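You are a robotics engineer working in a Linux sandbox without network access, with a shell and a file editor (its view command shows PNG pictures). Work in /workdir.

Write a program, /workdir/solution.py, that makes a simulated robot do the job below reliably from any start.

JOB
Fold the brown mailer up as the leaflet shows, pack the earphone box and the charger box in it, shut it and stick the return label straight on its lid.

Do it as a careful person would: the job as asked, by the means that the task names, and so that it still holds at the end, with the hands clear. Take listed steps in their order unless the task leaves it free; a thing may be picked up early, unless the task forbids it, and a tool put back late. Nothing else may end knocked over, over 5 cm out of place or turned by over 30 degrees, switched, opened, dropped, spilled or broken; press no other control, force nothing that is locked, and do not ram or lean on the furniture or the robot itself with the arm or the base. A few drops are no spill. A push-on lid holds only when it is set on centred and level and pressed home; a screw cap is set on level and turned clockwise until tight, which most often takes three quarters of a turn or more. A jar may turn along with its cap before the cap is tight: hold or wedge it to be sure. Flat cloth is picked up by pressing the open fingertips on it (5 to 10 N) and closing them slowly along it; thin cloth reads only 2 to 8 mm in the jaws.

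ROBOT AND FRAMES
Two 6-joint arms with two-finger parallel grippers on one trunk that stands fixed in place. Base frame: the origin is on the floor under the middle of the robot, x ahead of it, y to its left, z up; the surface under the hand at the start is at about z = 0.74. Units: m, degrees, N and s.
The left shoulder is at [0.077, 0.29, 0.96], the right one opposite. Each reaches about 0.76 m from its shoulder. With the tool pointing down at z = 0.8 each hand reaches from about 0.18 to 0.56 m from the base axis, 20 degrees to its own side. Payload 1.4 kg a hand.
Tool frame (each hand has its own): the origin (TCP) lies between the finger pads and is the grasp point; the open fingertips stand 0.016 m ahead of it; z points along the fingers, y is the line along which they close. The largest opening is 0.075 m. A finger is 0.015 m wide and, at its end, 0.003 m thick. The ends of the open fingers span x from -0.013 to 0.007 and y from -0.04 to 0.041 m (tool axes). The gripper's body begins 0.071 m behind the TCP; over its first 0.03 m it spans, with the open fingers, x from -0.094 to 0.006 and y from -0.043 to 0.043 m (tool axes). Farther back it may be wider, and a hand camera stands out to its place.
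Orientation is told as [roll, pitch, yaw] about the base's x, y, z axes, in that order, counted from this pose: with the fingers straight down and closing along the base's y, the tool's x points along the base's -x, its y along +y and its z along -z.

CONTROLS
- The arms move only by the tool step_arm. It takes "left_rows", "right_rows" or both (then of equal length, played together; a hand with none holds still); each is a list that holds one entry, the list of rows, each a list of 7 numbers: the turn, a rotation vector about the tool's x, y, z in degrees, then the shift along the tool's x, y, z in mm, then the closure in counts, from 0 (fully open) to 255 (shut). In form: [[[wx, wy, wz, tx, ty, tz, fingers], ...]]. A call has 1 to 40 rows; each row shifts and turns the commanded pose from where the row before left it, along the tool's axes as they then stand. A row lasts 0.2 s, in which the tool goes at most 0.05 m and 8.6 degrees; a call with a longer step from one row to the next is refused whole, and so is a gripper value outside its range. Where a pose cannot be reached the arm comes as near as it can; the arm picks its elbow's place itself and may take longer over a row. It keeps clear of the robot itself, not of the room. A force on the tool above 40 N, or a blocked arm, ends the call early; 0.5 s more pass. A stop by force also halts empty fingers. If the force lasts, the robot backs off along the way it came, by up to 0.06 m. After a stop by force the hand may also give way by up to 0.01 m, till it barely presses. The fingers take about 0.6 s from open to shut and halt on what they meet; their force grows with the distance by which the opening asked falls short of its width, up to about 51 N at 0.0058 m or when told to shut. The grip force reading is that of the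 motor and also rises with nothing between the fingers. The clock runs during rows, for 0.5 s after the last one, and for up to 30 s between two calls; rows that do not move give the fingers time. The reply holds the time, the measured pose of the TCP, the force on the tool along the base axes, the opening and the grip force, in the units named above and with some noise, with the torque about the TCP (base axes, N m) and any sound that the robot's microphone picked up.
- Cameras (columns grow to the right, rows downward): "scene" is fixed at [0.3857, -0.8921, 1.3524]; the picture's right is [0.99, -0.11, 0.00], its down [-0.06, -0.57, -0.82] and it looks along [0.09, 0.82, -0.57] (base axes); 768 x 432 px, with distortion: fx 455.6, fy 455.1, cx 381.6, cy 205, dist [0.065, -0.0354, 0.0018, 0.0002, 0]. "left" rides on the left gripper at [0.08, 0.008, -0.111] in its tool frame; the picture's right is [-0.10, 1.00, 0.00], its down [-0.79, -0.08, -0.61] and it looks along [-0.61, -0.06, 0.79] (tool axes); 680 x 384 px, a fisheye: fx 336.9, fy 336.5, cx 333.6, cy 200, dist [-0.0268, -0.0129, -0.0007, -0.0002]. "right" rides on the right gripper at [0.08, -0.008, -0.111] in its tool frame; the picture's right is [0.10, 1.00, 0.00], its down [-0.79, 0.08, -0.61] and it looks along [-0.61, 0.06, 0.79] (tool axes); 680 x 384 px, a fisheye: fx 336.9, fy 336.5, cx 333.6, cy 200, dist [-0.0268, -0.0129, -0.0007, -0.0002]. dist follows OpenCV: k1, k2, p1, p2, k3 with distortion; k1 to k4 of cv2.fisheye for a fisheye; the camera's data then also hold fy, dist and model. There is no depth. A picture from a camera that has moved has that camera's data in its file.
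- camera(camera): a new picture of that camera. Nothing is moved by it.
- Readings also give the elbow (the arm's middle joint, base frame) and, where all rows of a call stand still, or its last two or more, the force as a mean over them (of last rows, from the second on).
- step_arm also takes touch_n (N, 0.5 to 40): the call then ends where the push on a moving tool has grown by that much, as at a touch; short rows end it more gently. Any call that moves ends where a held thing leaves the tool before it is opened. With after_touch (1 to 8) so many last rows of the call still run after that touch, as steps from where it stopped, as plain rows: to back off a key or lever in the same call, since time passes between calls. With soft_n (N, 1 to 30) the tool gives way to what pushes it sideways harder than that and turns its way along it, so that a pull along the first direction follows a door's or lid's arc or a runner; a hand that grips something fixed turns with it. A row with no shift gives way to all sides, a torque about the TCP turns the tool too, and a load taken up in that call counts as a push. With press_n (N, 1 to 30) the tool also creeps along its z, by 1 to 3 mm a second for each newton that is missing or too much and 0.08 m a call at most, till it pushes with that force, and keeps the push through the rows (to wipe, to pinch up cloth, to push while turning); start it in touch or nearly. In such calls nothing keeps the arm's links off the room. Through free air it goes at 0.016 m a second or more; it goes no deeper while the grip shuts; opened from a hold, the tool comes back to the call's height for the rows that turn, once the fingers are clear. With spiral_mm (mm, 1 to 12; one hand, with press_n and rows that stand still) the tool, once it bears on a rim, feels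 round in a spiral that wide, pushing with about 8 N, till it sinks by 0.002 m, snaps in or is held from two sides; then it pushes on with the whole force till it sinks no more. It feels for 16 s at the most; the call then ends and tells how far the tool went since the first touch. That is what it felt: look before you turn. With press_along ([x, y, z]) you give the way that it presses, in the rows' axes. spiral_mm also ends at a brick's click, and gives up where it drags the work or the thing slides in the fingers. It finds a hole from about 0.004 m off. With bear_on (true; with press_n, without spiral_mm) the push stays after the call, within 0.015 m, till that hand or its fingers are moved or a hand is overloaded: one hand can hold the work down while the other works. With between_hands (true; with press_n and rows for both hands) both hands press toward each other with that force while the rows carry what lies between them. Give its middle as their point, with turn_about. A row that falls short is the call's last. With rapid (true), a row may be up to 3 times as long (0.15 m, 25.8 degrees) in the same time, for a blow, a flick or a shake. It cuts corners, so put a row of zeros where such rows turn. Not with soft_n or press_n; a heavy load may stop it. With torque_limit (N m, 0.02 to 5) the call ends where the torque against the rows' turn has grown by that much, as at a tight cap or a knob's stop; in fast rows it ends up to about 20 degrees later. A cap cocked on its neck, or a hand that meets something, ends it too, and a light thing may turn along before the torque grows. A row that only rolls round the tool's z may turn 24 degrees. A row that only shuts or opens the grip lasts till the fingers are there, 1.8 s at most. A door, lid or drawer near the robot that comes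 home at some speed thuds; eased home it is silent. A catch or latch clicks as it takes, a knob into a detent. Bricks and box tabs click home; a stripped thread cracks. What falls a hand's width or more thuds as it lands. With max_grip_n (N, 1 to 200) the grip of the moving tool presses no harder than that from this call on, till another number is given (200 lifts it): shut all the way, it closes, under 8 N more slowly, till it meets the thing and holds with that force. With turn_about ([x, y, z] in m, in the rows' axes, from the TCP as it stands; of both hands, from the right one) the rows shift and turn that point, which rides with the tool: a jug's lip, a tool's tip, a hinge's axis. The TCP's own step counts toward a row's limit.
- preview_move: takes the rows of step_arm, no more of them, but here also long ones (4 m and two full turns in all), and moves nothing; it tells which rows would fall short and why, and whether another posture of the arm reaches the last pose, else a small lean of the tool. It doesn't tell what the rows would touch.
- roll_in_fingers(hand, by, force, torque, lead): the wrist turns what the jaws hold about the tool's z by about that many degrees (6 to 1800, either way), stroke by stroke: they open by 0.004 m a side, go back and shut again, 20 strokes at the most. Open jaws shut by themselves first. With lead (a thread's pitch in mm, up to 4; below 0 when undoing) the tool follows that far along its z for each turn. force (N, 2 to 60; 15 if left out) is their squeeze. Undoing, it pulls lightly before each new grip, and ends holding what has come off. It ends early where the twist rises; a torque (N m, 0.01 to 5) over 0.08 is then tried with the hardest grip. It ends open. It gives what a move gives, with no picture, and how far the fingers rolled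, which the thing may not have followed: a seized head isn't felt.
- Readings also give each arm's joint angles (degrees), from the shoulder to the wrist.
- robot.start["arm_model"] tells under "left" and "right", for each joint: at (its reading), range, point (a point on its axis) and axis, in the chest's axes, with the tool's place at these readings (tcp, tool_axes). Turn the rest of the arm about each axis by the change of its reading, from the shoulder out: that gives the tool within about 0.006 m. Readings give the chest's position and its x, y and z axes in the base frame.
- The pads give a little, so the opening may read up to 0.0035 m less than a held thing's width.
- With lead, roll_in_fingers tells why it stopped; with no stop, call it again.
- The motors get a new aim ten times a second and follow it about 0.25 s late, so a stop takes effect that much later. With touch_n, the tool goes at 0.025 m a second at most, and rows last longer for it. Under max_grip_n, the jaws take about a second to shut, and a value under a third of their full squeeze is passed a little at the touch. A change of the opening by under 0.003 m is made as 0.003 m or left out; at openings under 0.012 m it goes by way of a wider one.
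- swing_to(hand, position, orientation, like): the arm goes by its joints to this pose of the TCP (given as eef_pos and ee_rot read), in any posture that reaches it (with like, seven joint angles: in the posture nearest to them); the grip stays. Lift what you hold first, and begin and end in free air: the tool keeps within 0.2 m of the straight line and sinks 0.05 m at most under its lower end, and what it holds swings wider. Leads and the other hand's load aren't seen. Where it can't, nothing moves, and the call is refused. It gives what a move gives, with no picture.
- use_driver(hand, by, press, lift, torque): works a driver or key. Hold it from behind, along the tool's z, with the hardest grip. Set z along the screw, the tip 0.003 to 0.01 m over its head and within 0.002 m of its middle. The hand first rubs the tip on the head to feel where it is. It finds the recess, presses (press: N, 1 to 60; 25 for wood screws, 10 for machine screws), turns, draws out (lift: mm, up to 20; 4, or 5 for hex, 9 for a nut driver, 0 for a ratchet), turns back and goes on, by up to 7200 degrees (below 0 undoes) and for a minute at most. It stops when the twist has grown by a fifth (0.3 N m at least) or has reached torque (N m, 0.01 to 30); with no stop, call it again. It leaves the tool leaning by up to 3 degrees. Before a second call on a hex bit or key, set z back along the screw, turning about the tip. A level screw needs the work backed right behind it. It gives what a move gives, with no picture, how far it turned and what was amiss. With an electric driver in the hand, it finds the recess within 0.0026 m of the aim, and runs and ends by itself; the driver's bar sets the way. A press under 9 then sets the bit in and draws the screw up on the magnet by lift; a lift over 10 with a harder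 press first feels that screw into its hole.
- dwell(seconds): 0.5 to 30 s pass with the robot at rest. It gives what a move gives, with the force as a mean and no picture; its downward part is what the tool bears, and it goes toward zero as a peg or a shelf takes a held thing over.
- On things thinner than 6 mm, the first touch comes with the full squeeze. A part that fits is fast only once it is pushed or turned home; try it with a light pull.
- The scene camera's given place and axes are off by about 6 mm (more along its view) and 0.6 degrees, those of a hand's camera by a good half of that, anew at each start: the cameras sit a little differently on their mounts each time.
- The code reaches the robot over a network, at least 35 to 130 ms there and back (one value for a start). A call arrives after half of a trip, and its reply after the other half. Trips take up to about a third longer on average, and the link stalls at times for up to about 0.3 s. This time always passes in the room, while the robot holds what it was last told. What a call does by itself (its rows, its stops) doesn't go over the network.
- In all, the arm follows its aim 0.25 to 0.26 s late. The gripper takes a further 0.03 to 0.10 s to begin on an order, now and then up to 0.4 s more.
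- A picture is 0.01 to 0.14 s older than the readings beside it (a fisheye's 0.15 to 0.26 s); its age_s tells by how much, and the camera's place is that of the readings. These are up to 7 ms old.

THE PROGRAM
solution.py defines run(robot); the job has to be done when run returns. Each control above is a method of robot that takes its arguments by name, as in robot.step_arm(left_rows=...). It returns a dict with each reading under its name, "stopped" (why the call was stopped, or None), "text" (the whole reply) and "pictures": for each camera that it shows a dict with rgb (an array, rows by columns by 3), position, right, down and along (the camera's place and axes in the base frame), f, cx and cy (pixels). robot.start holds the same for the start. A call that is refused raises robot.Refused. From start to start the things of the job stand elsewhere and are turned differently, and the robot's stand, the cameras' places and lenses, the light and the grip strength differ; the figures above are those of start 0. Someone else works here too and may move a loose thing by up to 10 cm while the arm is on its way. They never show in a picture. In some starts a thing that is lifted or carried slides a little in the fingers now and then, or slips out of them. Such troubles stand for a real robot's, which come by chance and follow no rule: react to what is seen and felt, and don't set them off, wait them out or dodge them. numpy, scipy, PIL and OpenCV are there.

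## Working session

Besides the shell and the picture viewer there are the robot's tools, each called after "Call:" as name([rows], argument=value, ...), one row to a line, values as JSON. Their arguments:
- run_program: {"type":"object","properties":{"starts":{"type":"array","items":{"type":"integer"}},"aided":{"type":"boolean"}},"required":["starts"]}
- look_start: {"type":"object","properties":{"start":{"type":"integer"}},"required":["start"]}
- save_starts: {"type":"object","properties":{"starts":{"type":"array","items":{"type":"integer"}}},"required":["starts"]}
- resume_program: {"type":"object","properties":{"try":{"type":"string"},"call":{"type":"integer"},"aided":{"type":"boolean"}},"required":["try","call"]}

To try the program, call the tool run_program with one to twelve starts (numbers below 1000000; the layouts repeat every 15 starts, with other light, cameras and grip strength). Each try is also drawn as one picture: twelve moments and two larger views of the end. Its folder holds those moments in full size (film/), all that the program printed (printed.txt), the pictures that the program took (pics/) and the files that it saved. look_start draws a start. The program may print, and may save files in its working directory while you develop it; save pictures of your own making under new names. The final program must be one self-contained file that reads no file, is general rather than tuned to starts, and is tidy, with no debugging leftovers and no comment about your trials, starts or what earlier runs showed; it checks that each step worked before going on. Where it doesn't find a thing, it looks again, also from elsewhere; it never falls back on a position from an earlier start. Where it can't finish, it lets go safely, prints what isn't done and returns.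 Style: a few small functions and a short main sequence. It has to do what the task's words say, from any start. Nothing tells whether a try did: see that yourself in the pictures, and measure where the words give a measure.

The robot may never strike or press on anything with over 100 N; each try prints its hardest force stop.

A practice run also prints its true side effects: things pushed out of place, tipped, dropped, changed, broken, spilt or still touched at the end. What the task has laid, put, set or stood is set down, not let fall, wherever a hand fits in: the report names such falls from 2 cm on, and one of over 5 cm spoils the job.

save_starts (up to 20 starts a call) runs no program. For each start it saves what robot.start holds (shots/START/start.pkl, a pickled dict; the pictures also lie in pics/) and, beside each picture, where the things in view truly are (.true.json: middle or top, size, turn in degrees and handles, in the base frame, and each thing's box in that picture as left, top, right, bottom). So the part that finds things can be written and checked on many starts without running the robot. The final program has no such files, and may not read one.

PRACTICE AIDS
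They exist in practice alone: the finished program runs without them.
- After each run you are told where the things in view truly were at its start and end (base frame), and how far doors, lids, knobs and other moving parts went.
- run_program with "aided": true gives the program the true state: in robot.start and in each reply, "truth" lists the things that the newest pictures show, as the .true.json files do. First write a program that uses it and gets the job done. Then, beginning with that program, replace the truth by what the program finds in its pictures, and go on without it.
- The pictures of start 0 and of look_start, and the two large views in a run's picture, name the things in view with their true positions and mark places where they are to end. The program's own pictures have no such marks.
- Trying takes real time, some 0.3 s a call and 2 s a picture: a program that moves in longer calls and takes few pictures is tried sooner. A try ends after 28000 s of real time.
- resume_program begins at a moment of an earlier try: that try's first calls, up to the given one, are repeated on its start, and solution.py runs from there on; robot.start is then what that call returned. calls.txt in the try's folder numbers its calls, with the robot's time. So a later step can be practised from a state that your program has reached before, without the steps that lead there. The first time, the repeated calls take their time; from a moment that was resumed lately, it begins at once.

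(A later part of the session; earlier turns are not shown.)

```bash
cd /workdir && cat job.py; cat dev.py
```

```text
import contextlib
import re
from see import *

# ---------------------------------------------------------------- moving and looking
FAST = dict(speed=45, spin=8)
WIDE = dict(slide=(20, 5), reaches=(40, 30, 20, 12, 8, 5, 4, 4))
FREE = np.zeros(6)


class Hand(Arm):
    """An arm that works at the mailer. In the places given to it, +X is the mailer's side that is its own.

    A waypoint is a pose of the tool with the force and torque that it is to push with there."""

    def __init__(self, start, side):
        super().__init__(start, side)
        self.flip = np.diag([-self.sign, 1, 1.])
        self.box, self.shift = np.eye(4), np.zeros(3)

    def at(self, x, y, z, yaw=0, pitch=0, lean=0, finger=0, push=(0, 0, 0), twist=(0, 0, 0), roll=0, box=None):
        """A waypoint: a fingertip at (x, y, z) mm, the wrist pitched toward the camera and leaning outward."""
        R = rx(roll) @ rz(yaw) @ ry(lean) @ rx(pitch) @ NATURAL
        p = (np.array([x, y, z]) - R @ (6.5, -finger, 16)) * MM
        torque = np.cross(R @ (6.5, -finger, 0) * MM, push) + twist
        box = self.box if box is None else box
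        M, B = pose(self.flip @ R @ np.diag([1, -self.sign, 1]), self.flip @ p), box[:3, :3] @ self.flip
        return box @ M, np.r_[B @ push, -self.sign * B @ torque]

    def over(self, place, z, push=(0, 0, 0), pitch=0):
        """A waypoint z mm over a place on the table, with the tool tilted as far as the reach asks."""
        x, y = place[:2] - self.points[0, :2]
        pitch = max(pitch, np.interp(np.hypot(x, y), [.3, .45, .66], [0, 15, 45]))
        box = on_table(*place[:2], np.degrees(np.arctan2(y, x)) - 90)
        return self.at(0, 0, z, pitch=pitch, push=self.flip @ box[:3, :3].T @ push, box=box)

    def tip(self, finger=0, M=None):
        M = self.now if M is None else M
        return self.flip @ apply(inv(self.box) @ M, (.0065, self.sign * finger * MM, .016)) / MM

    def route(self, waypoints, speed, spin):
        steps, (A, a) = [], (self.goal, self.push)
        for B, b in waypoints:
            count = int(np.ceil(max(np.linalg.norm(B[:3, 3] - A[:3, 3]) / MM / speed, np.linalg.norm(b - a) / 4,
                                    np.degrees(np.linalg.norm(turn_of(B @ inv(A)))) / spin, 1)))
            steps += [(blend(A, B, t), a + (b - a) * t) for t in np.arange(1, count + 1) / count]
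            A, a = B, b
        return steps

    def home(self, aside=.33):
        aside = max(aside, self.sign * self.box[1, 3] + .28)
        return pose(ry(-10) @ DOWN, (.31, self.sign * aside, .97)), FREE

    def stay(self):
        return self.goal, self.push

    def lifted(self, z):
        """The waypoint straight over the present one, with the fingertips at least z mm high."""
        return raised(self.stay(), max(0, z - self.tip()[2]))

    def shifted(self, x, y, z):
        return pose(p=self.box[:3, :3] @ self.flip @ (x, y, z) * MM) @ self.goal, FREE


def on_table(x, y, yaw):
    return pose(rz(yaw), (x, y, TABLE))


def raised(waypoint, by):
    return pose(p=(0, 0, by * MM)) @ waypoint[0], FREE


def counts(opening):
    return int(round(SHUT * (1 - min(opening, 75) / 75)))


def arc(angle):
    """The unit vectors along and across a panel that is folded by this angle: (outward, up) each."""
    c, s = np.cos(np.radians(angle)), np.sin(np.radians(angle))
    return np.array([c, s]), np.array([-s, c])


def require(condition, trouble):
    if not condition:
        raise Failed(trouble)


class Job:
    """The robot, and what it knows of the table and of the mailer's pose and creases."""

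    def __init__(self, robot):
        self.robot, self.site = robot, Site()
        self.hands = self.left, self.right = Hand(robot.start, 'left'), Hand(robot.start, 'right')
        self.white = {name: table_colour(picture) for name, picture in robot.start['pictures'].items()}
        self.box, self.angles, self.done, self.heard, self.stops = np.eye(4), {}, set(), '', []
        self.carried = self.landing = self.closing = self.grasp = None
        self.again = False

    def call(self, name, **arguments):
        reply = getattr(self.robot, name)(**arguments)
        self.reply = reply  #dev
        self.heard += ''.join(re.findall('heard: .*', reply['text']))
        for hand in self.hands:
            hand.read(reply)
        return reply

    def move(self, paths, speed=30, spin=5., give=GIVE, **options):
        """Takes each hand along its waypoints, together."""
        steps = {hand: hand.route(waypoints, speed, spin) for hand, waypoints in paths.items()}
        count, done = max(map(len, steps.values())), 0
        for hand in paths:
            hand.give = give
        while done < count:
            rows, belongs, aims, before = {hand: [] for hand in steps}, [], [], [dict(vars(hand)) for hand in self.hands]
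            try:
                while done < count and len(belongs) < 34:
                    moves = {hand: hand.advance(*path[min(done, len(path) - 1)]) for hand, path in steps.items()}
                    self.worst = max(self.worst, *(hand.shortfall for hand in steps))  #dev
                    require(all(hand.shortfall < .04 for hand in steps), 'a place is out of reach')
                    parts = 1 + int(max(max(np.linalg.norm(S[:3, 3]) / .048, np.linalg.norm(turn_of(S)) / .145) for S in moves.values()))
                    belongs += [done] * parts
                    aims += [{hand: hand.aim for hand in steps}] * parts
                    done += 1
                    for hand, S in moves.items():
                        rows[hand] += hand.rows(S, parts)
                reply = self.call('step_arm', **{hand.side + '_rows': [r] for hand, r in rows.items()}, **options)
            except (Failed, self.robot.Refused) as refusal:
                for hand, state in zip(self.hands, before):
                    vars(hand).update(state)
                raise Failed(str(refusal)) from None
            if reply['stopped']:
                for hand in self.hands:
                    steps.setdefault(hand, [hand.stay()])
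                    hand.take_up()
                    hand.unsure = True
                if 'left the tool' not in reply['text']:
                    self.stops += [hand.now for hand in paths]
                    raise Stopped('a move was stopped')
                done = belongs[int(re.search(r'stopped in row (\d+)', reply['text'])[1]) - 1] if 'stopped in row' in reply['text'] else done - 1
            elif short := re.search(r'row (\d+): .*?short by ([\d.]+)', reply['text']):
                for hand, aim in aims[int(short[1]) - 1].items():
                    hand.aim, hand.unsure = aim, True
                    if hand.side + ' hand out of reach' in reply['text']:
                        hand.guess_aim()
                if float(short[2]) > .015 and not any(hand.push.any() for hand in steps):
                    self.stops += [hand.now for hand in paths]
                    raise Failed('a place is out of reach')
                done = belongs[int(short[1]) - 1] + 1

    def go(self, hand, *waypoints, grip=None, **options):
        if grip is not None:
            hand.grip = grip
        self.move({hand: waypoints}, **options)

    def insist(self, hand, waypoints, holder=None, **options):
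        """Goes from waypoint to waypoint; the arms stiffen by as much as they are off their places."""
        if holder:
            holder.extra, holder.wanted = holder.extra + holder.wanted - holder.q, holder.q
        for waypoint in waypoints:
            self.move({hand: [waypoint], **({holder: [holder.stay()]} if holder else {})}, **options)
            for h in filter(None, (hand, holder)):
                h.extra = np.clip(h.extra + .7 * (h.wanted - h.q), -EFFORT, EFFORT)

    def relax(self):
        self.left.extra, self.right.extra = np.zeros((2, 6))

    def swing(self, hand, q):
        """Takes the arm through free air to these joint angles; its commanded pose is then known anew."""
        M = hand.fk(q)
        self.call('swing_to', hand=hand.side, position=M[:3, 3].tolist(), like=np.insert(np.degrees(q), 2, 0).tolist(),
                  orientation=Rotation.from_matrix(M[:3, :3] @ DOWN).as_euler('xyz', degrees=True).tolist())
        hand.take_up()
        hand.aim, hand.wanted, hand.unsure = M, q, False

    def picture(self, name):
        """A new picture, in colours relative to the table's, with the camera's pose."""
        picture, hand = self.robot.camera(camera=name)['pictures'][name], getattr(self, name, None)
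        rgb, camera = picture['rgb'] / self.white[name], camera_pose(picture)
        if hand:
            camera = hand.now @ hand.mount
            rgb[hidden(picture, hand)] = np.nan
        return {**picture, 'raw': picture['rgb'], 'rgb': rgb, 'pose': camera}

    def view(self, hand):
        """A picture from a hand that has come to rest."""
        for _ in range(4):
            before = hand.reading
            self.go(hand, hand.stay())
            if np.linalg.norm((hand.reading - before)[:3, 3]) < 1.5 * MM:
                break
        if not hand.push.any() and not hand.extra.any() and (hand.unsure or np.linalg.norm((hand.now - hand.goal)[:3, 3]) > 9 * MM):
            self.tell(hand, 'DESYNC')  #dev
            with contextlib.suppress(self.robot.Refused):
                self.swing(hand, hand.wanted)
        return self.picture(hand.side)

    def place(self, box):
        """Takes the mailer to lie there, and carries over what each hand had found of its own error."""
        for hand in self.hands:
            hand.box = box @ inv(self.box) @ hand.box
        self.box = box

    def look(self, hand, loose=None, slide=(2, 1), reaches=(16, 10, 6, 4, 4)):
        """Finds the mailer anew, as this hand has to reach for it, and measures the loose creases.

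        Each loose crease comes with the degrees that it may be off, or with the angles about which it may stand."""
        picture, loose = self.view(hand), loose or {}
        choices = {name: angles for name, angles in loose.items() if isinstance(angles, tuple)}
        loose = {**loose, **dict.fromkeys(choices, 8)}

        def fit(box, angles):
            return (box, *track(picture, inv(box) @ picture['pose'], angles, loose, (3, .8), slide, reaches))

        def better(*fits):
            return max(fits, key=lambda f: f[4] * f[5])

        best = fit(self.box, {**self.angles, **{name: angles[0] for name, angles in choices.items()}})
        for name, angles in choices.items():
            best = better(best, *[fit(self.box, {**best[3], name: angle}) for angle in angles[1:]])
        if best[5] < .45 and slide == WIDE['slide']:
            other = fit(find_mailer(picture, best[3], self.box)[1], best[3])
            other = better(other, fit(other[0] @ other[2], best[3]))
            self.note('second guess', best[4:], other[4:], other[0][:2, 3] / MM, heading(other[0]))  #dev
            best = other if other[4] * other[5] > 1.7 * best[4] * best[5] and other[5] > .52 else best
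        box, seen, slid, angles, count, share = best
        self.fit = count, share  #dev
        if count < 40 or share < .28:
            return False
        self.place(box @ slid)
        R, tip = self.box[:3, :3], apply(hand.now, (0, 0, .016))
        hand.box = pose(R, tip - R @ apply(seen @ inv(picture['pose']), tip))
        self.angles = angles
        return True

    def watch(self, hand, loose):
        """Measures the loose creases while the other hand is at work, and leaves the mailer's pose as that hand knows it."""
        known = self.box, self.left.box, self.right.box
        seen = self.look(hand, loose, **WIDE)
        self.box, self.left.box, self.right.box = known
        return seen

    def sight(self, hand, *waypoints, loose=None, grip=None):
        """Goes to a place near the mailer and finds the mailer from there; follows it if it has moved."""
        self.go(hand, *waypoints, grip=grip, speed=38, spin=7)
        for _ in range(3):
            local = inv(hand.box) @ hand.goal
            if not self.look(hand, loose, **WIDE):
                raise Lost('the mailer is not to be seen')
            if np.linalg.norm((hand.box @ local - hand.goal)[:3, 3]) < 18 * MM:
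                return
            self.go(hand, (hand.box @ local, FREE))

    def find_anew(self):
        """Looks for the mailer all over the table, with every camera."""
        pictures = [self.picture(name) for name in ('scene', 'left', 'right')]
        score, box = max((find_mailer(picture, self.angles, self.box, 60) for picture in pictures), key=lambda found: found[0])
        self.note('anew %.2f' % score, box[:2, 3] / MM, round(heading(box)), self.where())  #dev
        if score > .35:
            self.place(box)

    def outline(self):
        """Points on the mailer's edges as it is now folded, in its own frame."""
        return carry(self.angles, OWNER, RIM)[::2]
# development helpers (never part of the final program)
import pickle, os, time, glob, sys, traceback
from main import *
import main
def fmt(): np.set_printoptions(precision=1, suppress=True, linewidth=250)
def things(r): return {t['name']: t for t in r.get('truth', [])}
NAMES={'front wall':'front','back wall':'back','lid':'lid','tuck flap':'flap'}
def short(n):
    n=n.replace('brown mailer ','')
    return NAMES.get(n) or n.replace(' wall top',' top').replace(' wall','').replace('lid wing','wing')
def brief(n): return n.replace('right ','R').replace('left ','L').replace(' ear','e')
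LOG=[None]
def log(*a):
    if LOG[0]: return print(*a)
    with open('log.txt','a') as f: print(*a,file=f)
class Dev(Job):
    stops=[]; calls=0; last=0; true={}; truth={}; pic=None; worst=0; tries=3; aided=True; fit=(0,0)
    def call(s, name, **kw):
        s.calls += 1; r = Job.call(s,name,**kw)
        odd = [l[:200] for l in r['text'].split('\n') if not l.startswith(('left_', 'right_', 'chest', 't:','stops so far')) and 'joints allow a turn' not in l and l.strip()]
        if odd: log('  NOTE', s.calls, r['t'], odd)
        s.last=s.calls
        with open('trace.txt','a') as f:
            for h in s.hands:
                if h.side+'_rows' in kw or kw.get('hand')==h.side: print(s.calls,r['t'],name[:4],sys._getframe(2).f_code.co_name if sys._getframe(2).f_code.co_name!='go' else sys._getframe(3).f_code.co_name,h.side[0],'tip',h.tip(),'goal',h.tip(0,h.goal),'F',h.flip@h.box[:3,:3].T@h.force,'op %.1f'%(h.opening*1000),'q',np.degrees(h.q).round(),file=f)
        return r
    def picture(s,name):
        robot=s.robot
        class Tap:
            def camera(**kw):
                s.calls+=1; r=robot.camera(**kw); s.truth=things(r); s.true={**s.true,**{short(n):t['now'] for n,t in s.truth.items() if 'now' in t}}; return r
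        s.robot=Tap
        try: s.pic=Job.picture(s,name)
        finally: s.robot=robot
        p={k:v for k,v in s.pic.items() if k not in('rgb','raw')}; h=getattr(s,name,None)
        pickle.dump(dict(p,t=s.reply['t'],white=s.white[name],name=name,truth=s.truth,box=s.box,hbox=h and h.box,angles=dict(s.angles),opening=h and h.opening,mount=h and h.mount,jpg=cv2.imencode('.jpg',s.pic['raw'][...,::-1],[1,95])[1]),open('shot_%04d.pkl'%s.calls,'wb'))
        return s.pic
    def move(s,paths,**kw):
        s.worst=0
        try: Job.move(s,paths,**kw)
        finally:
            if s.worst>.002: log('  IK SHORT',s.calls,round(s.worst*1000,1),[(h.side[0],np.degrees(h.wanted).round()) for h in paths])
    def dump(s,tag):
        robot,pic,r=s.robot,s.pic,s.reply; s.robot=s.pic=s.reply=None
        try:
            for f in ('/workdir/state/%s.pkl' % key(r),'state_%04d.pkl'%s.calls): pickle.dump(s, open(f, 'wb'))
        finally: s.robot,s.pic,s.reply=robot,pic,r
        log('==',tag,'resume at',s.last,'t',r['t'])
    def failed(s,trouble):
        log('!! FAILED',s.calls,trouble,[f.name+':%d'%f.lineno for f in traceback.extract_tb(sys.exc_info()[2])][1:])
        s.ang('failed',('scene','left','right')); s.dump('failure')
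    def note(s,*a): log(' ',s.calls,*a)
    def where(s):
        m=s.truth.get('brown mailer') or s.truth.get('brown mailer inside')
        return 'true %s %s'%(np.array(m['centre'][:2])*1000,m['yaw']) if m else ''
    def whereis(s,name):
        t=s.truth.get('return label' if name=='label' else name)
        return 'is %s yaw %s tilt %s z %s'%(np.array(t['centre'])*1000,t['yaw'],t.get('tilt'),t.get('foot_top_z')) if t else ''
    def look(s,hand,loose=None,**kw):
        old=hand.tip(); ok=Job.look(s,hand,loose,**kw)
        log('look',s.calls,hand.side[0],'' if ok else 'BAD',s.fit[0],'%.2f'%s.fit[1],'d',hand.tip()-old,'box',(s.box[:2,3]*1000).round(),'%.0f'%heading(s.box),s.where(),' '.join('%s %.0f(%s)'%(brief(k),s.angles.get(k,0),'%.0f'%s.true.get(k,-99) if k in map(short,s.truth) else '?') for k in loose or {}))
        import tt; cv2.imwrite('look_%04d.jpg'%s.calls,tt.draw(s.pic,inv(hand.box)@hand.now@hand.mount,s.angles))
        return ok
    def tell(s, hand, tag='', finger=0):
        log('%-8s' % tag, s.calls, hand.side[0], 'tip', hand.tip(finger), 'goal', hand.tip(finger,hand.goal), 'F', hand.flip@hand.box[:3, :3].T @ hand.force, 'op %.1f' % (hand.opening * 1000))
    def ang(s, tag='', cams=('scene',)):
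        if not s.aided: return
        T = {}
        for c in cams: s.picture(c); T.update(s.truth)
        m = T.get('brown mailer', {}); fresh={short(n) for n in T}
        old=getattr(s,'shown',{}); at=(m.get('centre'), m.get('yaw'), m.get('tilt')); log('  ANG', tag, s.calls, at if at!=old.get('at') and m else '', ' '.join('%s=%.0f' % (brief(n), a) for n, a in sorted(s.true.items()) if n in fresh and abs(a-old.get(n,0)) > 1.5)); s.shown={**old,'at':at,**{n:a for n,a in s.true.items() if n in fresh and abs(a-old.get(n,0))>1.5}}
        s.truth=T
        return T
def key(r): return '%.1f_%.4f_%.4f' % (r['t'], r['left_eef_pos'][0], r['right_eef_pos'][1])
def begin(robot,cls=Dev):
    fmt(); cv2.setNumThreads(1)
    if robot.start['t'] == 0: s=cls(robot); s.reply=robot.start
    else:
        me = np.array(key(robot.start).split('_'), float)
        f = min(glob.glob('/workdir/state/*.pkl'), key=lambda f: np.abs((np.array(f.split('/')[-1][:-4].split('_'), float) - me) * [.001, 1, 1]).sum())
        log('resume', f, me); s = pickle.load(open(f, 'rb')); s.robot = robot; s.left.read(robot.start); s.right.read(robot.start); s.reply=robot.start; s.calls=s.last
    s.aided='truth' in robot.start
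    return s
def steps(s,last=None,tries=3):
    s.tries=tries
    for what,*step in STEPS:
        if what not in s.done:
            t0=time.process_time()
            try: trouble=attempt(s,*step)
            except Exception: log(traceback.format_exc()); print('crash in',what); return
            if trouble: log('GAVE UP',what,trouble); print('gave up:',what,trouble); return
            s.done.add(what); s.dump('DONE %s (cpu %.0f)'%(what,time.process_time()-t0))
        if what==last: return
    log('ALL DONE')
def shot(f):
    p=pickle.load(open(f,'rb')); p['raw']=cv2.imdecode(p['jpg'],1)[...,::-1].copy(); p['rgb']=p['raw']/p['white']
    if p['mount'] is not None:
        class A: opening=p['opening']; mount=p['mount']
        p['rgb'][hidden(p,A)]=np.nan
    return p
def on_level(picture, camera, pixels, z):
    v = rays(picture, camera, pixels)
    return camera[:3, 3] + v * ((z - camera[2, 3]) / v[:, 2:])
```

```bash
cd /workdir && cat plan.py; sed -n 770,813p ops.py
```

```text
from job import *

# ---------------------------------------------------------------- getting to know the table
SIGHTS = [(70, -20, 170, 0, 20, 10), (150, 0, 110, 0, 0, 35), (130, 130, 120, 0, 25, 30), (110, 60, 110, 90, 0, 0), (10, -10, 110, -20, 25, 0),
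          (90, 40, 170, 90, 60, 0), (130, 20, 110, 0, 10, -20), (50, -30, 110, 90, 20, 25), (120, 0, 130, 45, 10, 0),
          (90, -30, 110, -35, 30, 25), (130, 0, 120, 70, 40, 0), (40, 0, 120, 20, 35, 20), (180, -20, 110, -10, 5, 0)]
OVERVIEWS = [('right', 250, 400, 210, 0, 15), ('right', 330, 380, 220, 90, 10), ('left', 300, 380, 230, 90, 10), ('left', 120, 400, 200, 0, 15),
             ('left', 0, 460, 190, -25, 30), ('left', 200, 480, 190, 0, 25), ('left', 120, 290, 230, 0, 0), ('left', 220, 300, 180, 60, 0)]
EDGES = {'near': (180, (.08, .33), [0]), 'left': (90, (.2, .55), [0]), 'right': (-90, (.22, .55), [0]), 'leaflet': (0, (.1, .45), range(-21, 22, 3))}
SURE = {'earphone box': .6, 'charger box': .55, 'label': .48}


def fit_arms(job, sightings):
    """Fits the arms' joint offsets, their cameras' mounts and the blank's place to the sightings."""
    mounts = [pose(p=hand.shift) @ hand.given_mount for hand in job.hands]

    def miss(x):
        box, out = nudge(job.box, (x[24], x[25], 0, 0, 0, x[26])), []
        for hand, q, seen in sightings:
            i = job.hands.index(hand)
            E = inv(box @ seen) @ hand.fk(q + x[12 * i:12 * i + 6]) @ nudge(mounts[i], x[12 * i + 6:12 * i + 12])
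            out += [*(apply(E, (0, 0, .15)) - (0, 0, .15)) / MM, *np.degrees(turn_of(E)) * 3]
        return np.r_[out, x / np.r_[([.04] * 6 + [.0005] * 3 + [.005] * 3) * 2, .01, .01, .02]]

    fit = least_squares(miss, np.r_[job.left.offset, FREE, job.right.offset, np.zeros(9)], loss='soft_l1', f_scale=2, x_scale=.01, ftol=1e-3)
    for i, hand in enumerate(job.hands):
        hand.offset, hand.mount = fit.x[12 * i:12 * i + 6], nudge(mounts[i], fit.x[12 * i + 6:12 * i + 12])
    job.place(nudge(job.box, (fit.x[24], fit.x[25], 0, 0, 0, fit.x[26])))
    return np.abs(fit.fun[:-27].reshape(-1, 6)).max(1)


def calibrate(job):
    """Finds the flat blank, and learns from many views of it where the hands and their cameras truly are."""
    found = [find_mailer(job.picture('scene'), {})]
    job.move({hand: [hand.home()] for hand in job.hands}, **FAST)
    for name in ('scene', 'right', 'left'):
        if max(score for score, _ in found) < .7:
            found.append(find_mailer(job.picture(name), {}))
    score, box = max(found, key=lambda f: f[0])
    require(score > .3, 'the blank is not to be seen')
    job.place(box)
    sightings, (x, y, _) = [], apply(box, (0, .05, 0))
    for hand, span in ((job.right, (-.24, -.1)), (job.left, (-.1, -.04))):
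        pictures, middle = [], on_table(np.clip(x - .05, .37, .41), np.clip(y, *span), -90)
        for waypoint in [w for w in (hand.at(*sight, box=middle) for sight in SIGHTS) if hand.room(w[0]) > 0][:9]:
            job.go(hand, waypoint, **FAST)
            picture, first = job.view(hand), not any(h is hand for h, *_ in sightings)
            blank = find_mailer(picture, {}, job.box)[1] if first else job.box
            seen, _, _, count, share = track(picture, inv(blank) @ picture['pose'], {}, {}, (20, 4), (1, 1), (40, 30, 30, 20, 12, 8, 5, 4, 4))
            pictures.append(picture)
            if count > 80 and share > .5:
                sightings.append((hand, hand.q + hand.bias(hand.q) - hand.offset, seen))
                if first:
                    fit_arms(job, sightings)
        hand.shift = mount_shift(pictures, hand)
        job.go(hand, hand.home(), **FAST)
        job.note('sights', hand.side, len(pictures), sum(h is hand for h, *_ in sightings), hand.shift / MM)  #dev
        require(sum(h is hand for h, *_ in sightings) >= 4, 'the blank was seen too seldom')
    misses = fit_arms(job, sightings)
    job.note('calibrated', misses, job.box[:2, 3] / MM, heading(job.box), job.where(), *(np.degrees(h.offset) for h in job.hands))  #dev
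    require(np.sort(misses)[-2] < 7, 'the views of the blank disagree')


def survey(job):
    """Finds the small boxes, the label, the leaflet's foot and the table's edges."""
    pictures, best, site = [], {}, job.site
    for side, *view in OVERVIEWS:
        hand = getattr(job, side)
        job.move({h: [hand.at(*view, box=on_table(0, 0, -90)) if h is hand else h.home()] for h in job.hands}, **FAST)
        pictures.append(job.view(hand))
        if side == 'left':
            for name in SURE:
                best[name] = max(best.get(name, (0, None)), find(pictures[-1], name), key=lambda f: f[0])
        if len(pictures) >= 4 and not job.again and all(best[name][0] > SURE[name] + .1 for name in SURE):
            break
    job.go(hand, hand.home(), **FAST)
    for name, (score, place) in best.items():
        require(score > SURE[name], f'the {name} is not to be seen')
        site.things[name] = place
    pictures.append(job.picture('scene'))
    for name, (outward, span, turns) in EDGES.items():
        edge = find_edge(pictures[:-1], outward, span, turns)
        site.edges[name] = find_edge(pictures, outward, span, turns) if edge is None else edge
        require(site.edges[name] is not None, f'the {name} edge is not to be seen')
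        job.note(name, '%.2f' % find_edge.top, site.edges[name][:2, 3] / MM, heading(site.edges[name]))  #dev
    job.note('things', [(n, '%.2f' % s, p[:2, 3] / MM, round(heading(p))) for n, (s, p) in best.items()])  #dev


# ---------------------------------------------------------------- choosing where to work

def lack(margins, wanted):
    """The cost of keeping less than the wanted margin, by the smallest along the last axis."""
    return np.maximum(wanted - margins.min(-1), 0) ** 2


def spread(poses, points):
    """The points, carried by each of the poses."""
    return points @ poses[..., :3, :3].swapaxes(-1, -2) + poses[..., None, :3, 3]


def swept(work):
    """The points, in the mailer's frame, through which the hands pass low down in this work."""
    points = []
    for hand, waypoints in work:
        poses = [inv(hand.box) @ M for M, _ in waypoints]
        points += [apply(blend(A, B, t), hand_points()) for A, B in zip(poses, poses[1:] + poses[-1:]) for t in (0, .5)]
    points = np.concatenate(points)
    return points[np.unique(np.floor(points / .02), axis=0, return_index=True)[1]]


def best_pose(job, work, outline, bearing, liked, boxes=()):
    """The pose of the mailer that suits this work best; and by how much (mm) its present pose falls short of that."""
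    def local(hand, M, push):
        M, B = liked @ inv(hand.box) @ M, (liked @ inv(hand.box))[:3, :3]
        return inv(liked) @ (hand.bent(M, np.r_[B @ push[:3], B @ push[3:]]) if push.any() else M)

    tools = [(hand, np.array([local(hand, *waypoint) for waypoint in waypoints])) for hand, waypoints in work]
    points = swept(work)
    points = points[(points[:, 2] < .15) & (np.hypot(*points[:, :2].T) > .06)]

    def cost(poses):
        room = np.concatenate([hand.room(poses[:, None] @ M) for hand, M in tools], 1)
        clear, support = job.site.clearance(spread(poses, points), boxes), job.site.support(spread(poses, bearing))
        free = job.site.clearance(spread(poses, outline), boxes)
        best_pose.parts = room, clear.min(1), support.min(1), free.min(1)  #dev
        return lack(room, 14) + 2 * lack(clear, 18) + 6 * lack(free, 8) + 2 * lack(support, 14)

    options = []
    for yaw in range(-135, -59, 5):
        poses = np.array([on_table(x, y, yaw) for x in np.arange(.32, .47, .01) for y in np.arange(-.32, .03, .02)])
        costs = cost(poses) + (((poses - liked)[:, :2, 3] / .02) ** 2).sum(1) + ((yaw - heading(liked)) / 5) ** 2
        options.append((costs.min(), poses[costs.argmin()]))
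    best = min(options, key=lambda option: option[0])[1]
    present, least = np.sqrt(cost(np.array([job.box, best])))
    job.note('best pose', best[:2, 3] / MM, round(heading(best)), 'cost %.0f now %.0f' % (least, present), 'room %.0f @%d clear %.0f support %.0f free %.0f' % (best_pose.parts[0][1].min(), best_pose.parts[0][1].argmin(), *(p[1] for p in best_pose.parts[1:])))  #dev
    return best, present - least


def slide_path(job, target):
    """Poses that take the flat blank to the target, clear of the feeder and the leaflet and without tipping off the table."""
    middle = np.array([0, .05, 0])
    start, end, turning = apply(job.box, middle), apply(target, middle), wrap(heading(target) - heading(job.box))
    options = []
    for turning in {turning, turning - 360 * np.sign(turning) * (abs(turning) > 150)}:
        for bulge in [(x, y, 0) for x in np.arange(-.12, .13, .02) for y in np.arange(-.16, .09, .02)]:
            t = np.linspace(0, 1, 25)
            places = start + np.outer(t, end - start) + np.outer(np.sin(np.pi * t), bulge)
            path = np.array([pose(rz(heading(job.box) + turning * k), p) @ pose(p=-middle) for k, p in zip(t, places)])
            points = spread(path, RIM[::6])
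            cost = lack(job.site.clearance(points), 22) + lack(points[..., 0] / MM, 130) + lack(job.site.support(places[:, None]), 80)
            cost += lack(job.site.clearance(points, BOXES), 22) / 10
            options.append((cost.mean() + np.linalg.norm(bulge) / MM / 4 + abs(turning) / 10, path))
    return min(options, key=lambda option: option[0])[1]


def slide_spots(job, poses, spots):
    """The two spots at which the hands can best press on the mailer while it goes through these poses."""
    clouds, costs = {}, {}
    for hand in job.hands:
        places = spread(poses, spots).swapaxes(0, 1)
        tools = np.array([[hand.over(p, 3)[0] for p in path] for path in places])
        clouds[hand] = spread(tools, hand_points(0))
        costs[hand] = lack(hand.room(tools), 14) + lack(job.site.support(places), 25) + lack(job.site.clearance(clouds[hand]).min(-1), 15)

    def cost(pair):
        a, b = clouds[job.left][pair[0]], clouds[job.right][pair[1]]
        gaps = np.linalg.norm(a[:, :, None] - b[:, None], axis=-1).ravel() / MM
        apart = (a[:, 0, 1] - b[:, 0, 1]) / MM
        return costs[job.left][pair[0]] + costs[job.right][pair[1]] + lack(gaps, 75) + lack(apart, 260) / 100

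    pair = min(np.ndindex(len(spots), len(spots)), key=cost)
    job.note('spots', spots[list(pair), :2].ravel() / MM, 'cost %.0f' % cost(pair) ** .5)  #dev
    return dict(zip(job.hands, spots[list(pair)]))


def slide(job, path, spots, force=7):
    """Presses a fingertip of each hand on the card and slides the mailer along the path, stroke by stroke."""
    def distance(A, B):
        return np.linalg.norm(apply(A, spots) - apply(B, spots), axis=1).max() / MM

    for hand in job.hands:
        hand.grip = SHUT
    for _ in range(12):
        if distance(job.box, path[-1]) < 12:
            return
        ahead = path[np.argmin([distance(job.box, P) for P in path]):]
        goal = [P for i, P in enumerate(ahead) if i == 0 or distance(job.box, P) < 170 and abs(wrap(heading(P) - heading(job.box))) < 38][-1]
        chosen = slide_spots(job, np.array([blend(job.box, goal, t) for t in (0, .5, 1)]), spots)
        job.move({h: [h.lifted(110), h.over(apply(job.box, chosen[h]), 110)] for h in job.hands}, max_grip_n=200, **FAST)
        job.move({h: [h.over(apply(job.box, chosen[h]), z, (0, 0, -f)) for z, f in ((25, 0), (14, 0), (8, 0), (3, 1), (3, 4), (3, force))]
                  for h in job.hands}, speed=35, spin=7)
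        for _ in range(3):
            start = job.box
            held = {h: apply(inv(start) @ h.goal, (.0065, 0, .016)) for h in job.hands}
            tracks = {h: [apply(blend(start, goal, t), held[h]) for t in np.linspace(0, 1, 7)] for h in job.hands}
            job.move({h: [h.over(b, 3, .55 * force * unit(b - a + 1e-9) - (0, 0, force)) for a, b in zip(tracks[h], tracks[h][1:])]
                      + [h.over(tracks[h][-1], 3, (0, 0, -force))] for h in job.hands}, speed=15)
            job.place(blend(start, goal, .85))
            job.note('stroke to', goal[:2, 3] / MM, round(heading(goal)))  #dev
            seen = job.look(job.right, **WIDE) or job.look(job.left, **WIDE)
            if not seen or distance(goal, path[-1]) > 1 or not 7 < distance(job.box, goal) < 40:
                break
        job.move({h: [h.shifted(0, 0, 0), h.shifted(0, 0, 110)] for h in job.hands})
        require(seen or job.look(job.right, **WIDE), 'the mailer was lost from sight')
    raise Failed('the mailer does not slide')


# ---------------------------------------------------------------- the small boxes
PACKING = (0, 34)
GRASPS = [(yaw, pitch) for yaw in (0, 180) for pitch in (-15, 0, 12, 25, 38)]
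HARD = 220
STANDING = ((-97, -60, -99), (97, 60, 72)), ((-140, 49, 70), (140, 64, 240))


def on_box(hand, place, grasp, z, down=0, x=0, y=0):
    """The waypoint of a grip on the middle of a small box's long sides; the grasp is the tool's yaw and pitch."""
    yaw, pitch = grasp
    back = (9 - .14 * pitch) * np.cos(np.radians(yaw))
    return hand.at(x, y - back, z + .22 * max(0, -pitch), yaw, pitch, push=(0, 0, -down), box=place)


def others(job, name):
    return [other for other in BOXES if other != name and other not in job.done]


def hand_cost(job, name, tools, points, wanted=8, mailer=None):
    """How badly each row of the left hand's poses suits its reach and the things about, with the mailer among them once it stands."""
    mailer, points = job.box if job.angles else mailer, spread(tools, points).reshape(len(tools), -1, 3)
    clear = job.site.clearance(points, others(job, name))
    if mailer is not None:
        clear = np.min([clear, *(outside(mailer, points, *block) for block in STANDING)], 0)
    return 2 * lack(job.left.room(tools), 8) + 3 * lack(clear, wanted)


def grasp_cost(job, name, places, grasp, mailer=None):
    """How badly this grasp suits a small box at each of these places."""
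    tools = places[:, None] @ np.array([on_box(job.left, np.eye(4), grasp, z)[0] for z in (3, 55, 110)])
    stopped = sum((np.abs(tools - M) < (.35, .35, .35, .07)).all((2, 3)).any(1) for M in job.stops)
    return hand_cost(job, name, tools, hand_points(BOXES[name][0] + 16), 8, mailer) + 150 * stopped


def travel(job, *waypoints, name=None, **options):
    """Takes the left hand to the first waypoint by the way that keeps best clear of all things, and then along the others."""
    hand, points, ways = job.left, hand_points(75), []
    if job.carried:
        name, place, grasp = job.carried
        load = np.r_[rectangle(*BOXES[name][:2]), [(0, 0, -30)]] * MM
        points = np.r_[points, apply(inv(on_box(hand, place, grasp, 3)[0]) @ place, load)]
    start, end = hand.goal, waypoints[0][0]
    for height in (95, 130, 170, 215):
        first, last = [raised((M, FREE), max(0, height - hand.tip(0, M)[2]))[0] for M in (start, end)]
        for aside in [(x, y, 0) for x in (0, -.06, -.12, .06) for y in (0, .07, .14)]:
            middle = pose(p=aside) @ blend(first, last, .5)
            for way in ([start, first, M, last, end] for M in (middle, hand.over(middle[:3, 3], hand.tip(0, middle)[2])[0])):
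                tools = np.array([blend(A, B, t) for A, B in zip(way, way[1:]) for t in (.2, .4, .6, .8, 1)])
                length = sum(np.linalg.norm((B - A)[:3] * (.1, .1, .1, 1)) for A, B in zip(way, way[1:]))
                ways.append((hand_cost(job, name, tools[:, None], points, 22).mean() + length / MM / 40, way[1:-1]))
    way = min(ways, key=lambda option: option[0])[1]
    job.note('travel cost %.0f (plain %.0f)' % (min(c for c, _ in ways), ways[0][0]), *(hand.tip(0, M).round() for M in (start, way[1], end)))  #dev
    job.go(hand, *[(M, FREE) for M in way], *waypoints, **{**FAST, **options})


def place_cost(job, name, places, avoid):
    """How badly each of these places suits a small box that is to keep clear of these points."""
    rim = spread(places, np.array([(x, y, 0) for x in (-.5, 0, .5) for y in (-.5, -.17, .17, .5)]) * BOXES[name] * MM)
    gaps = cKDTree(np.r_[avoid, apply(job.box, job.outline())][:, :2]).query(rim[..., :2])[0] / MM
    return lack(gaps, 30) + 10 * (lack(gaps, 15) + lack(job.site.clearance(rim + (0, 0, .015), others(job, name)), 12) + lack(job.site.support(rim), 10))


def find_again(job, hand, name):
    """Finds a small box or the label near where it was, from where the hand is; tells how far (mm) it has moved."""
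    was = job.site.things[name]
    score, place = find(job.view(hand), name, (was[:2, 3] - .18, was[:2, 3] + .18))
    job.note('find', name, '%.2f' % score, place[:2, 3] / MM, round(heading(place)), job.whereis(name))  #dev
    if score < SURE[name]:
        return None
    if abs(wrap(heading(place) - heading(was))) > 90:
        place = place @ pose(rz(180))
    job.site.things[name] = place
    return np.linalg.norm(apply(place, rectangle(.05, .08)) - apply(was, rectangle(.05, .08)), axis=1).max() / MM


def search(job, name):
    """Looks for a small box or the label all over the table."""
    hand = job.left
    for _, *view in OVERVIEWS[2:]:
        waypoint = hand.at(*view, box=on_table(0, 0, -90))
        if hand_cost(job, name, waypoint[0][None, None], hand_points(75), 20)[0] < HARD:
            travel(job, waypoint, grip=OPEN)
            score, place = find(job.view(hand), name)
            if score > SURE[name] + .08:
                job.site.things[name] = place
                return
    raise Failed(f'the {name} is not to be seen')


def take_box(job, hand, name, grasp):
    """Picks a small box up; False if it is not where it was thought to be or is not held."""
    things, width = job.site.things, BOXES[name][0]
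    travel(job, *[on_box(hand, things[name], grasp, z) for z in (110, 45)], name=name, grip=OPEN)
    for _ in range(3):
        moved = find_again(job, hand, name)
        if moved is None:
            search(job, name)
        if moved is None or moved > 30 or moved > 8 and grasp_cost(job, name, things[name][None], grasp)[0] > 1.5 * HARD:
            return False
        if moved < 5 and hand.tip()[2] < 36:
            break
        job.go(hand, on_box(hand, things[name], grasp, 30))
    job.go(hand, *[on_box(hand, things[name], grasp, z) for z in (28, 28, 8, 3, 3)], grip=counts(width + 16), speed=15)
    job.go(hand, *[hand.stay()] * 3, grip=SHUT, max_grip_n=25)
    job.tell(hand, 'gripped')  #dev
    if abs(hand.opening / MM - width) < 5:
        job.carried = name, things[name], grasp
        return True
    job.go(hand, hand.stay(), raised(hand.stay(), 100), grip=OPEN)
    return False


def set_down(job, hand, name, at, floor=0):
    """Lowers a small box by the waypoints at(z, down), lets it go and rises."""
    job.go(hand, *[at(floor + z, down) for z, down in ((22, 0), (9, 0), (3, 1), (3, 3))], speed=18)
    held, job.carried = abs(hand.opening / MM - BOXES[name][0]) < 6, None
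    job.tell(hand, 'set down')  #dev
    job.go(hand, *[at(floor + 3, 0)] * 2, grip=counts(BOXES[name][0] + 7), max_grip_n=200)
    job.go(hand, at(floor + 28, 0), at(110, 0), speed=18)
    return held


def drag(job, name):
    """Drags a small box by a fingertip on its top to where it can be gripped."""
    def at(place, grasp, z, push=(0, 0, 0)):
        return hand.at(0, grasp[2], BOXES[name][2] + z, *grasp[:2], box=place)[0], np.r_[push, 0, 0, 0]

    def touch_cost(places, grasp):
        return hand_cost(job, name, places[:, None] @ np.array([at(np.eye(4), grasp, z)[0] for z in (0, 45, 90)]), hand_points(0), 12)

    hand, things = job.left, job.site.things
    grasp = min([(yaw, pitch, y) for yaw in range(0, 360, 30) for pitch in (0, 20, 38) for y in (0, -22, 22)],
                key=lambda grasp: touch_cost(things[name][None], grasp)[0] + abs(grasp[2]))
    shifts = np.array([pose(p=(x, y, 0)) for x in np.arange(-.12, .13, .02) for y in np.arange(-.12, .13, .02)])
    places, halfway = shifts @ things[name], (shifts + np.eye(4)) / 2 @ things[name]
    cost = np.min([grasp_cost(job, name, places, other) for other in GRASPS], 0) + np.linalg.norm(shifts[:, :2, 3], axis=1) / MM
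    cost += sum(share * (place_cost(job, name, P, np.zeros((0, 3))) + touch_cost(P, grasp)) for share, P in ((1, places), (.25, halfway)))
    shift = shifts[cost.argmin()]
    job.note('drag', name, grasp, shift[:2, 3] / MM, 'cost %.0f %.0f' % (touch_cost(things[name][None], grasp)[0] ** .5, cost.min() ** .5))  #dev
    travel(job, at(things[name], grasp, 90), at(things[name], grasp, 60), name=name, grip=OPEN, max_grip_n=200)
    if (find_again(job, hand, name) or 0) < 25:
        start, end, down = things[name], shift @ things[name], np.array([0, 0, -1.])
        job.go(hand, *[at(start, grasp, z, f * down) for z, f in ((60, 0), (40, 0), (22, 0), (10, 0), (0, 1), (0, 5))], grip=SHUT, speed=18)
        job.go(hand, at(end, grasp, 0, 2.5 * unit(shift[:3, 3] + 1e-9) + 5 * down), at(end, grasp, 0, 5 * down), at(end, grasp, 0), speed=12)
        things[name] = end
        job.go(hand, at(end, grasp, 30))
        job.go(hand, at(end, grasp, 80), grip=OPEN)
        find_again(job, hand, name)


def park(job, name, avoid, mailer=None):
    """Sets a small box down clear of these points, where the left hand can take it up for packing."""
    hand, things = job.left, job.site.things
    for _ in range(5):
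        taking = {grasp: grasp_cost(job, name, things[name][None], grasp)[0] for grasp in GRASPS}
        if min(taking.values()) > HARD:
            drag(job, name)
            continue
        places = np.array([on_table(x, y, yaw) for x in np.arange(.22, .62, .02) for y in np.arange(-.1, .36, .02) for yaw in range(-170, -9, 20)])
        cost = place_cost(job, name, places, avoid) + np.linalg.norm((places - things[name])[:, :3, 3], axis=1) / MM / 10
        places, cost = places[np.argsort(cost)[:400]], np.sort(cost)[:400]
        packing = np.min([grasp_cost(job, name, places @ pose(rz(yaw)), PACKING, mailer) for yaw in (0, 180)], 0)
        cost += (packing if job.angles else np.minimum(packing, 400)) + lack(places[:, :1, 3] / MM, 270) / 20
        places, cost = np.r_[places, places @ pose(rz(180))], np.r_[cost, cost]
        cost += 1e4 * (places[:, :2, 0] @ things[name][:2, 0] < -.3)
        totals = {grasp: cost + grasp_cost(job, name, places, grasp) + taking[grasp] + abs(grasp[1] - 12) / 5 for grasp in GRASPS if taking[grasp] <= HARD}
        grasp = min(totals, key=lambda grasp: totals[grasp].min())
        target = places[totals[grasp].argmin()]
        job.note('park', name, grasp, target[:2, 3] / MM, round(heading(target)), 'cost %.0f' % totals[grasp].min() ** .5)  #dev
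        if take_box(job, hand, name, grasp):
            job.go(hand, on_box(hand, things[name], grasp, 15))
            travel(job, on_box(hand, target, grasp, 95), speed=30)
            things[name] = target
            if set_down(job, hand, name, lambda z, down: on_box(hand, target, grasp, z, down)):
                return
            search(job, name)
    raise Failed(f'the {name} could not be moved')

def closing_work(job):
    """The main waypoints of packing, shutting and labelling."""
    left, right = job.hands
    return ([(left, [astride(left, 32, 9), astride(left, 110, 24, 10)]),
             (left, [on_box(left, left.box, PACKING, z, 0, x, y) for x in SLOTS.values() for z, y in ((125, -22), (6, 3))]),
             (right, [on_flap(right, -25, out=70)] + [on_flap(right, a) for a in (-25, 55, 134)]),
             (right, [on_corner(right, lid, flap)[0] for lid, flap in ((0, 65), (8, 115), (70, 115))] + [on_top(right, 90)])]
            + [(hand, [fork(hand, 165, 30, 145), on_wing(hand, -25), on_wing(hand, 90), fork(hand, 57, 53, 116, opening=6)]) for hand in job.hands])


def shift_for(job, work, bearing, worth):
    """Slides the mailer by its flat sides to where this work is best done, if that gains enough."""
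    target, gain = best_pose(job, work, job.outline(), bearing, job.box, BOXES)
    if gain > worth:
        for hand in job.hands:
            if hand.push.any():
                let_go(job, hand, 100)
            job.go(hand, hand.home(), **FAST)
        slide(job, np.array([blend(job.box, target, t) for t in np.linspace(0, 1, 9)]), SIDE_SPOTS)
        job.go(job.left, job.left.home(), **FAST)


def clear_way(job, points, mailer):
    """Parks the small boxes that lie in the way of these points."""
    low = points[points[:, 2] < TABLE + .035] * (1, 1, 0) + (0, 0, TABLE)
    for name in sorted(BOXES, key=lambda name: -job.site.things[name][1, 3]):
        gap = job.site.clearance(low, [name], False, False).min()
        job.note('gap', name, round(gap))  #dev
        if gap < 12:
            park(job, name, low, mailer)
    travel(job, job.left.home())


def lay_out(job):
    """Clears the small boxes away and slides the blank to where both hands reach all its creases."""
    walls, sides, base = wall_work(job) + ear_work(job), side_work(job, *job.hands), RIM[np.abs(RIM[:, 1]) < .06][::2]
    first, _ = best_pose(job, walls, RIM[::2], BEARING, on_table(.38, -.18, -92))
    second, _ = best_pose(job, sides, base, BEARING[:4], first)
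    third, _ = best_pose(job, closing_work(job), BEARING[:4], BEARING[:4], CLOSING)
    passed = spread(slide_path(job, first), RIM[::2])[2:]
    clear_way(job, np.concatenate([*passed, apply(first, swept(walls)), apply(second, np.r_[swept(sides), base]), apply(third, RIM[OWNER == 0])]), third)
    job.sight(job.right, job.right.over(apply(job.box, (0, .05, 0)), 170))
    slide(job, slide_path(job, first), FLAT_SPOTS)
```

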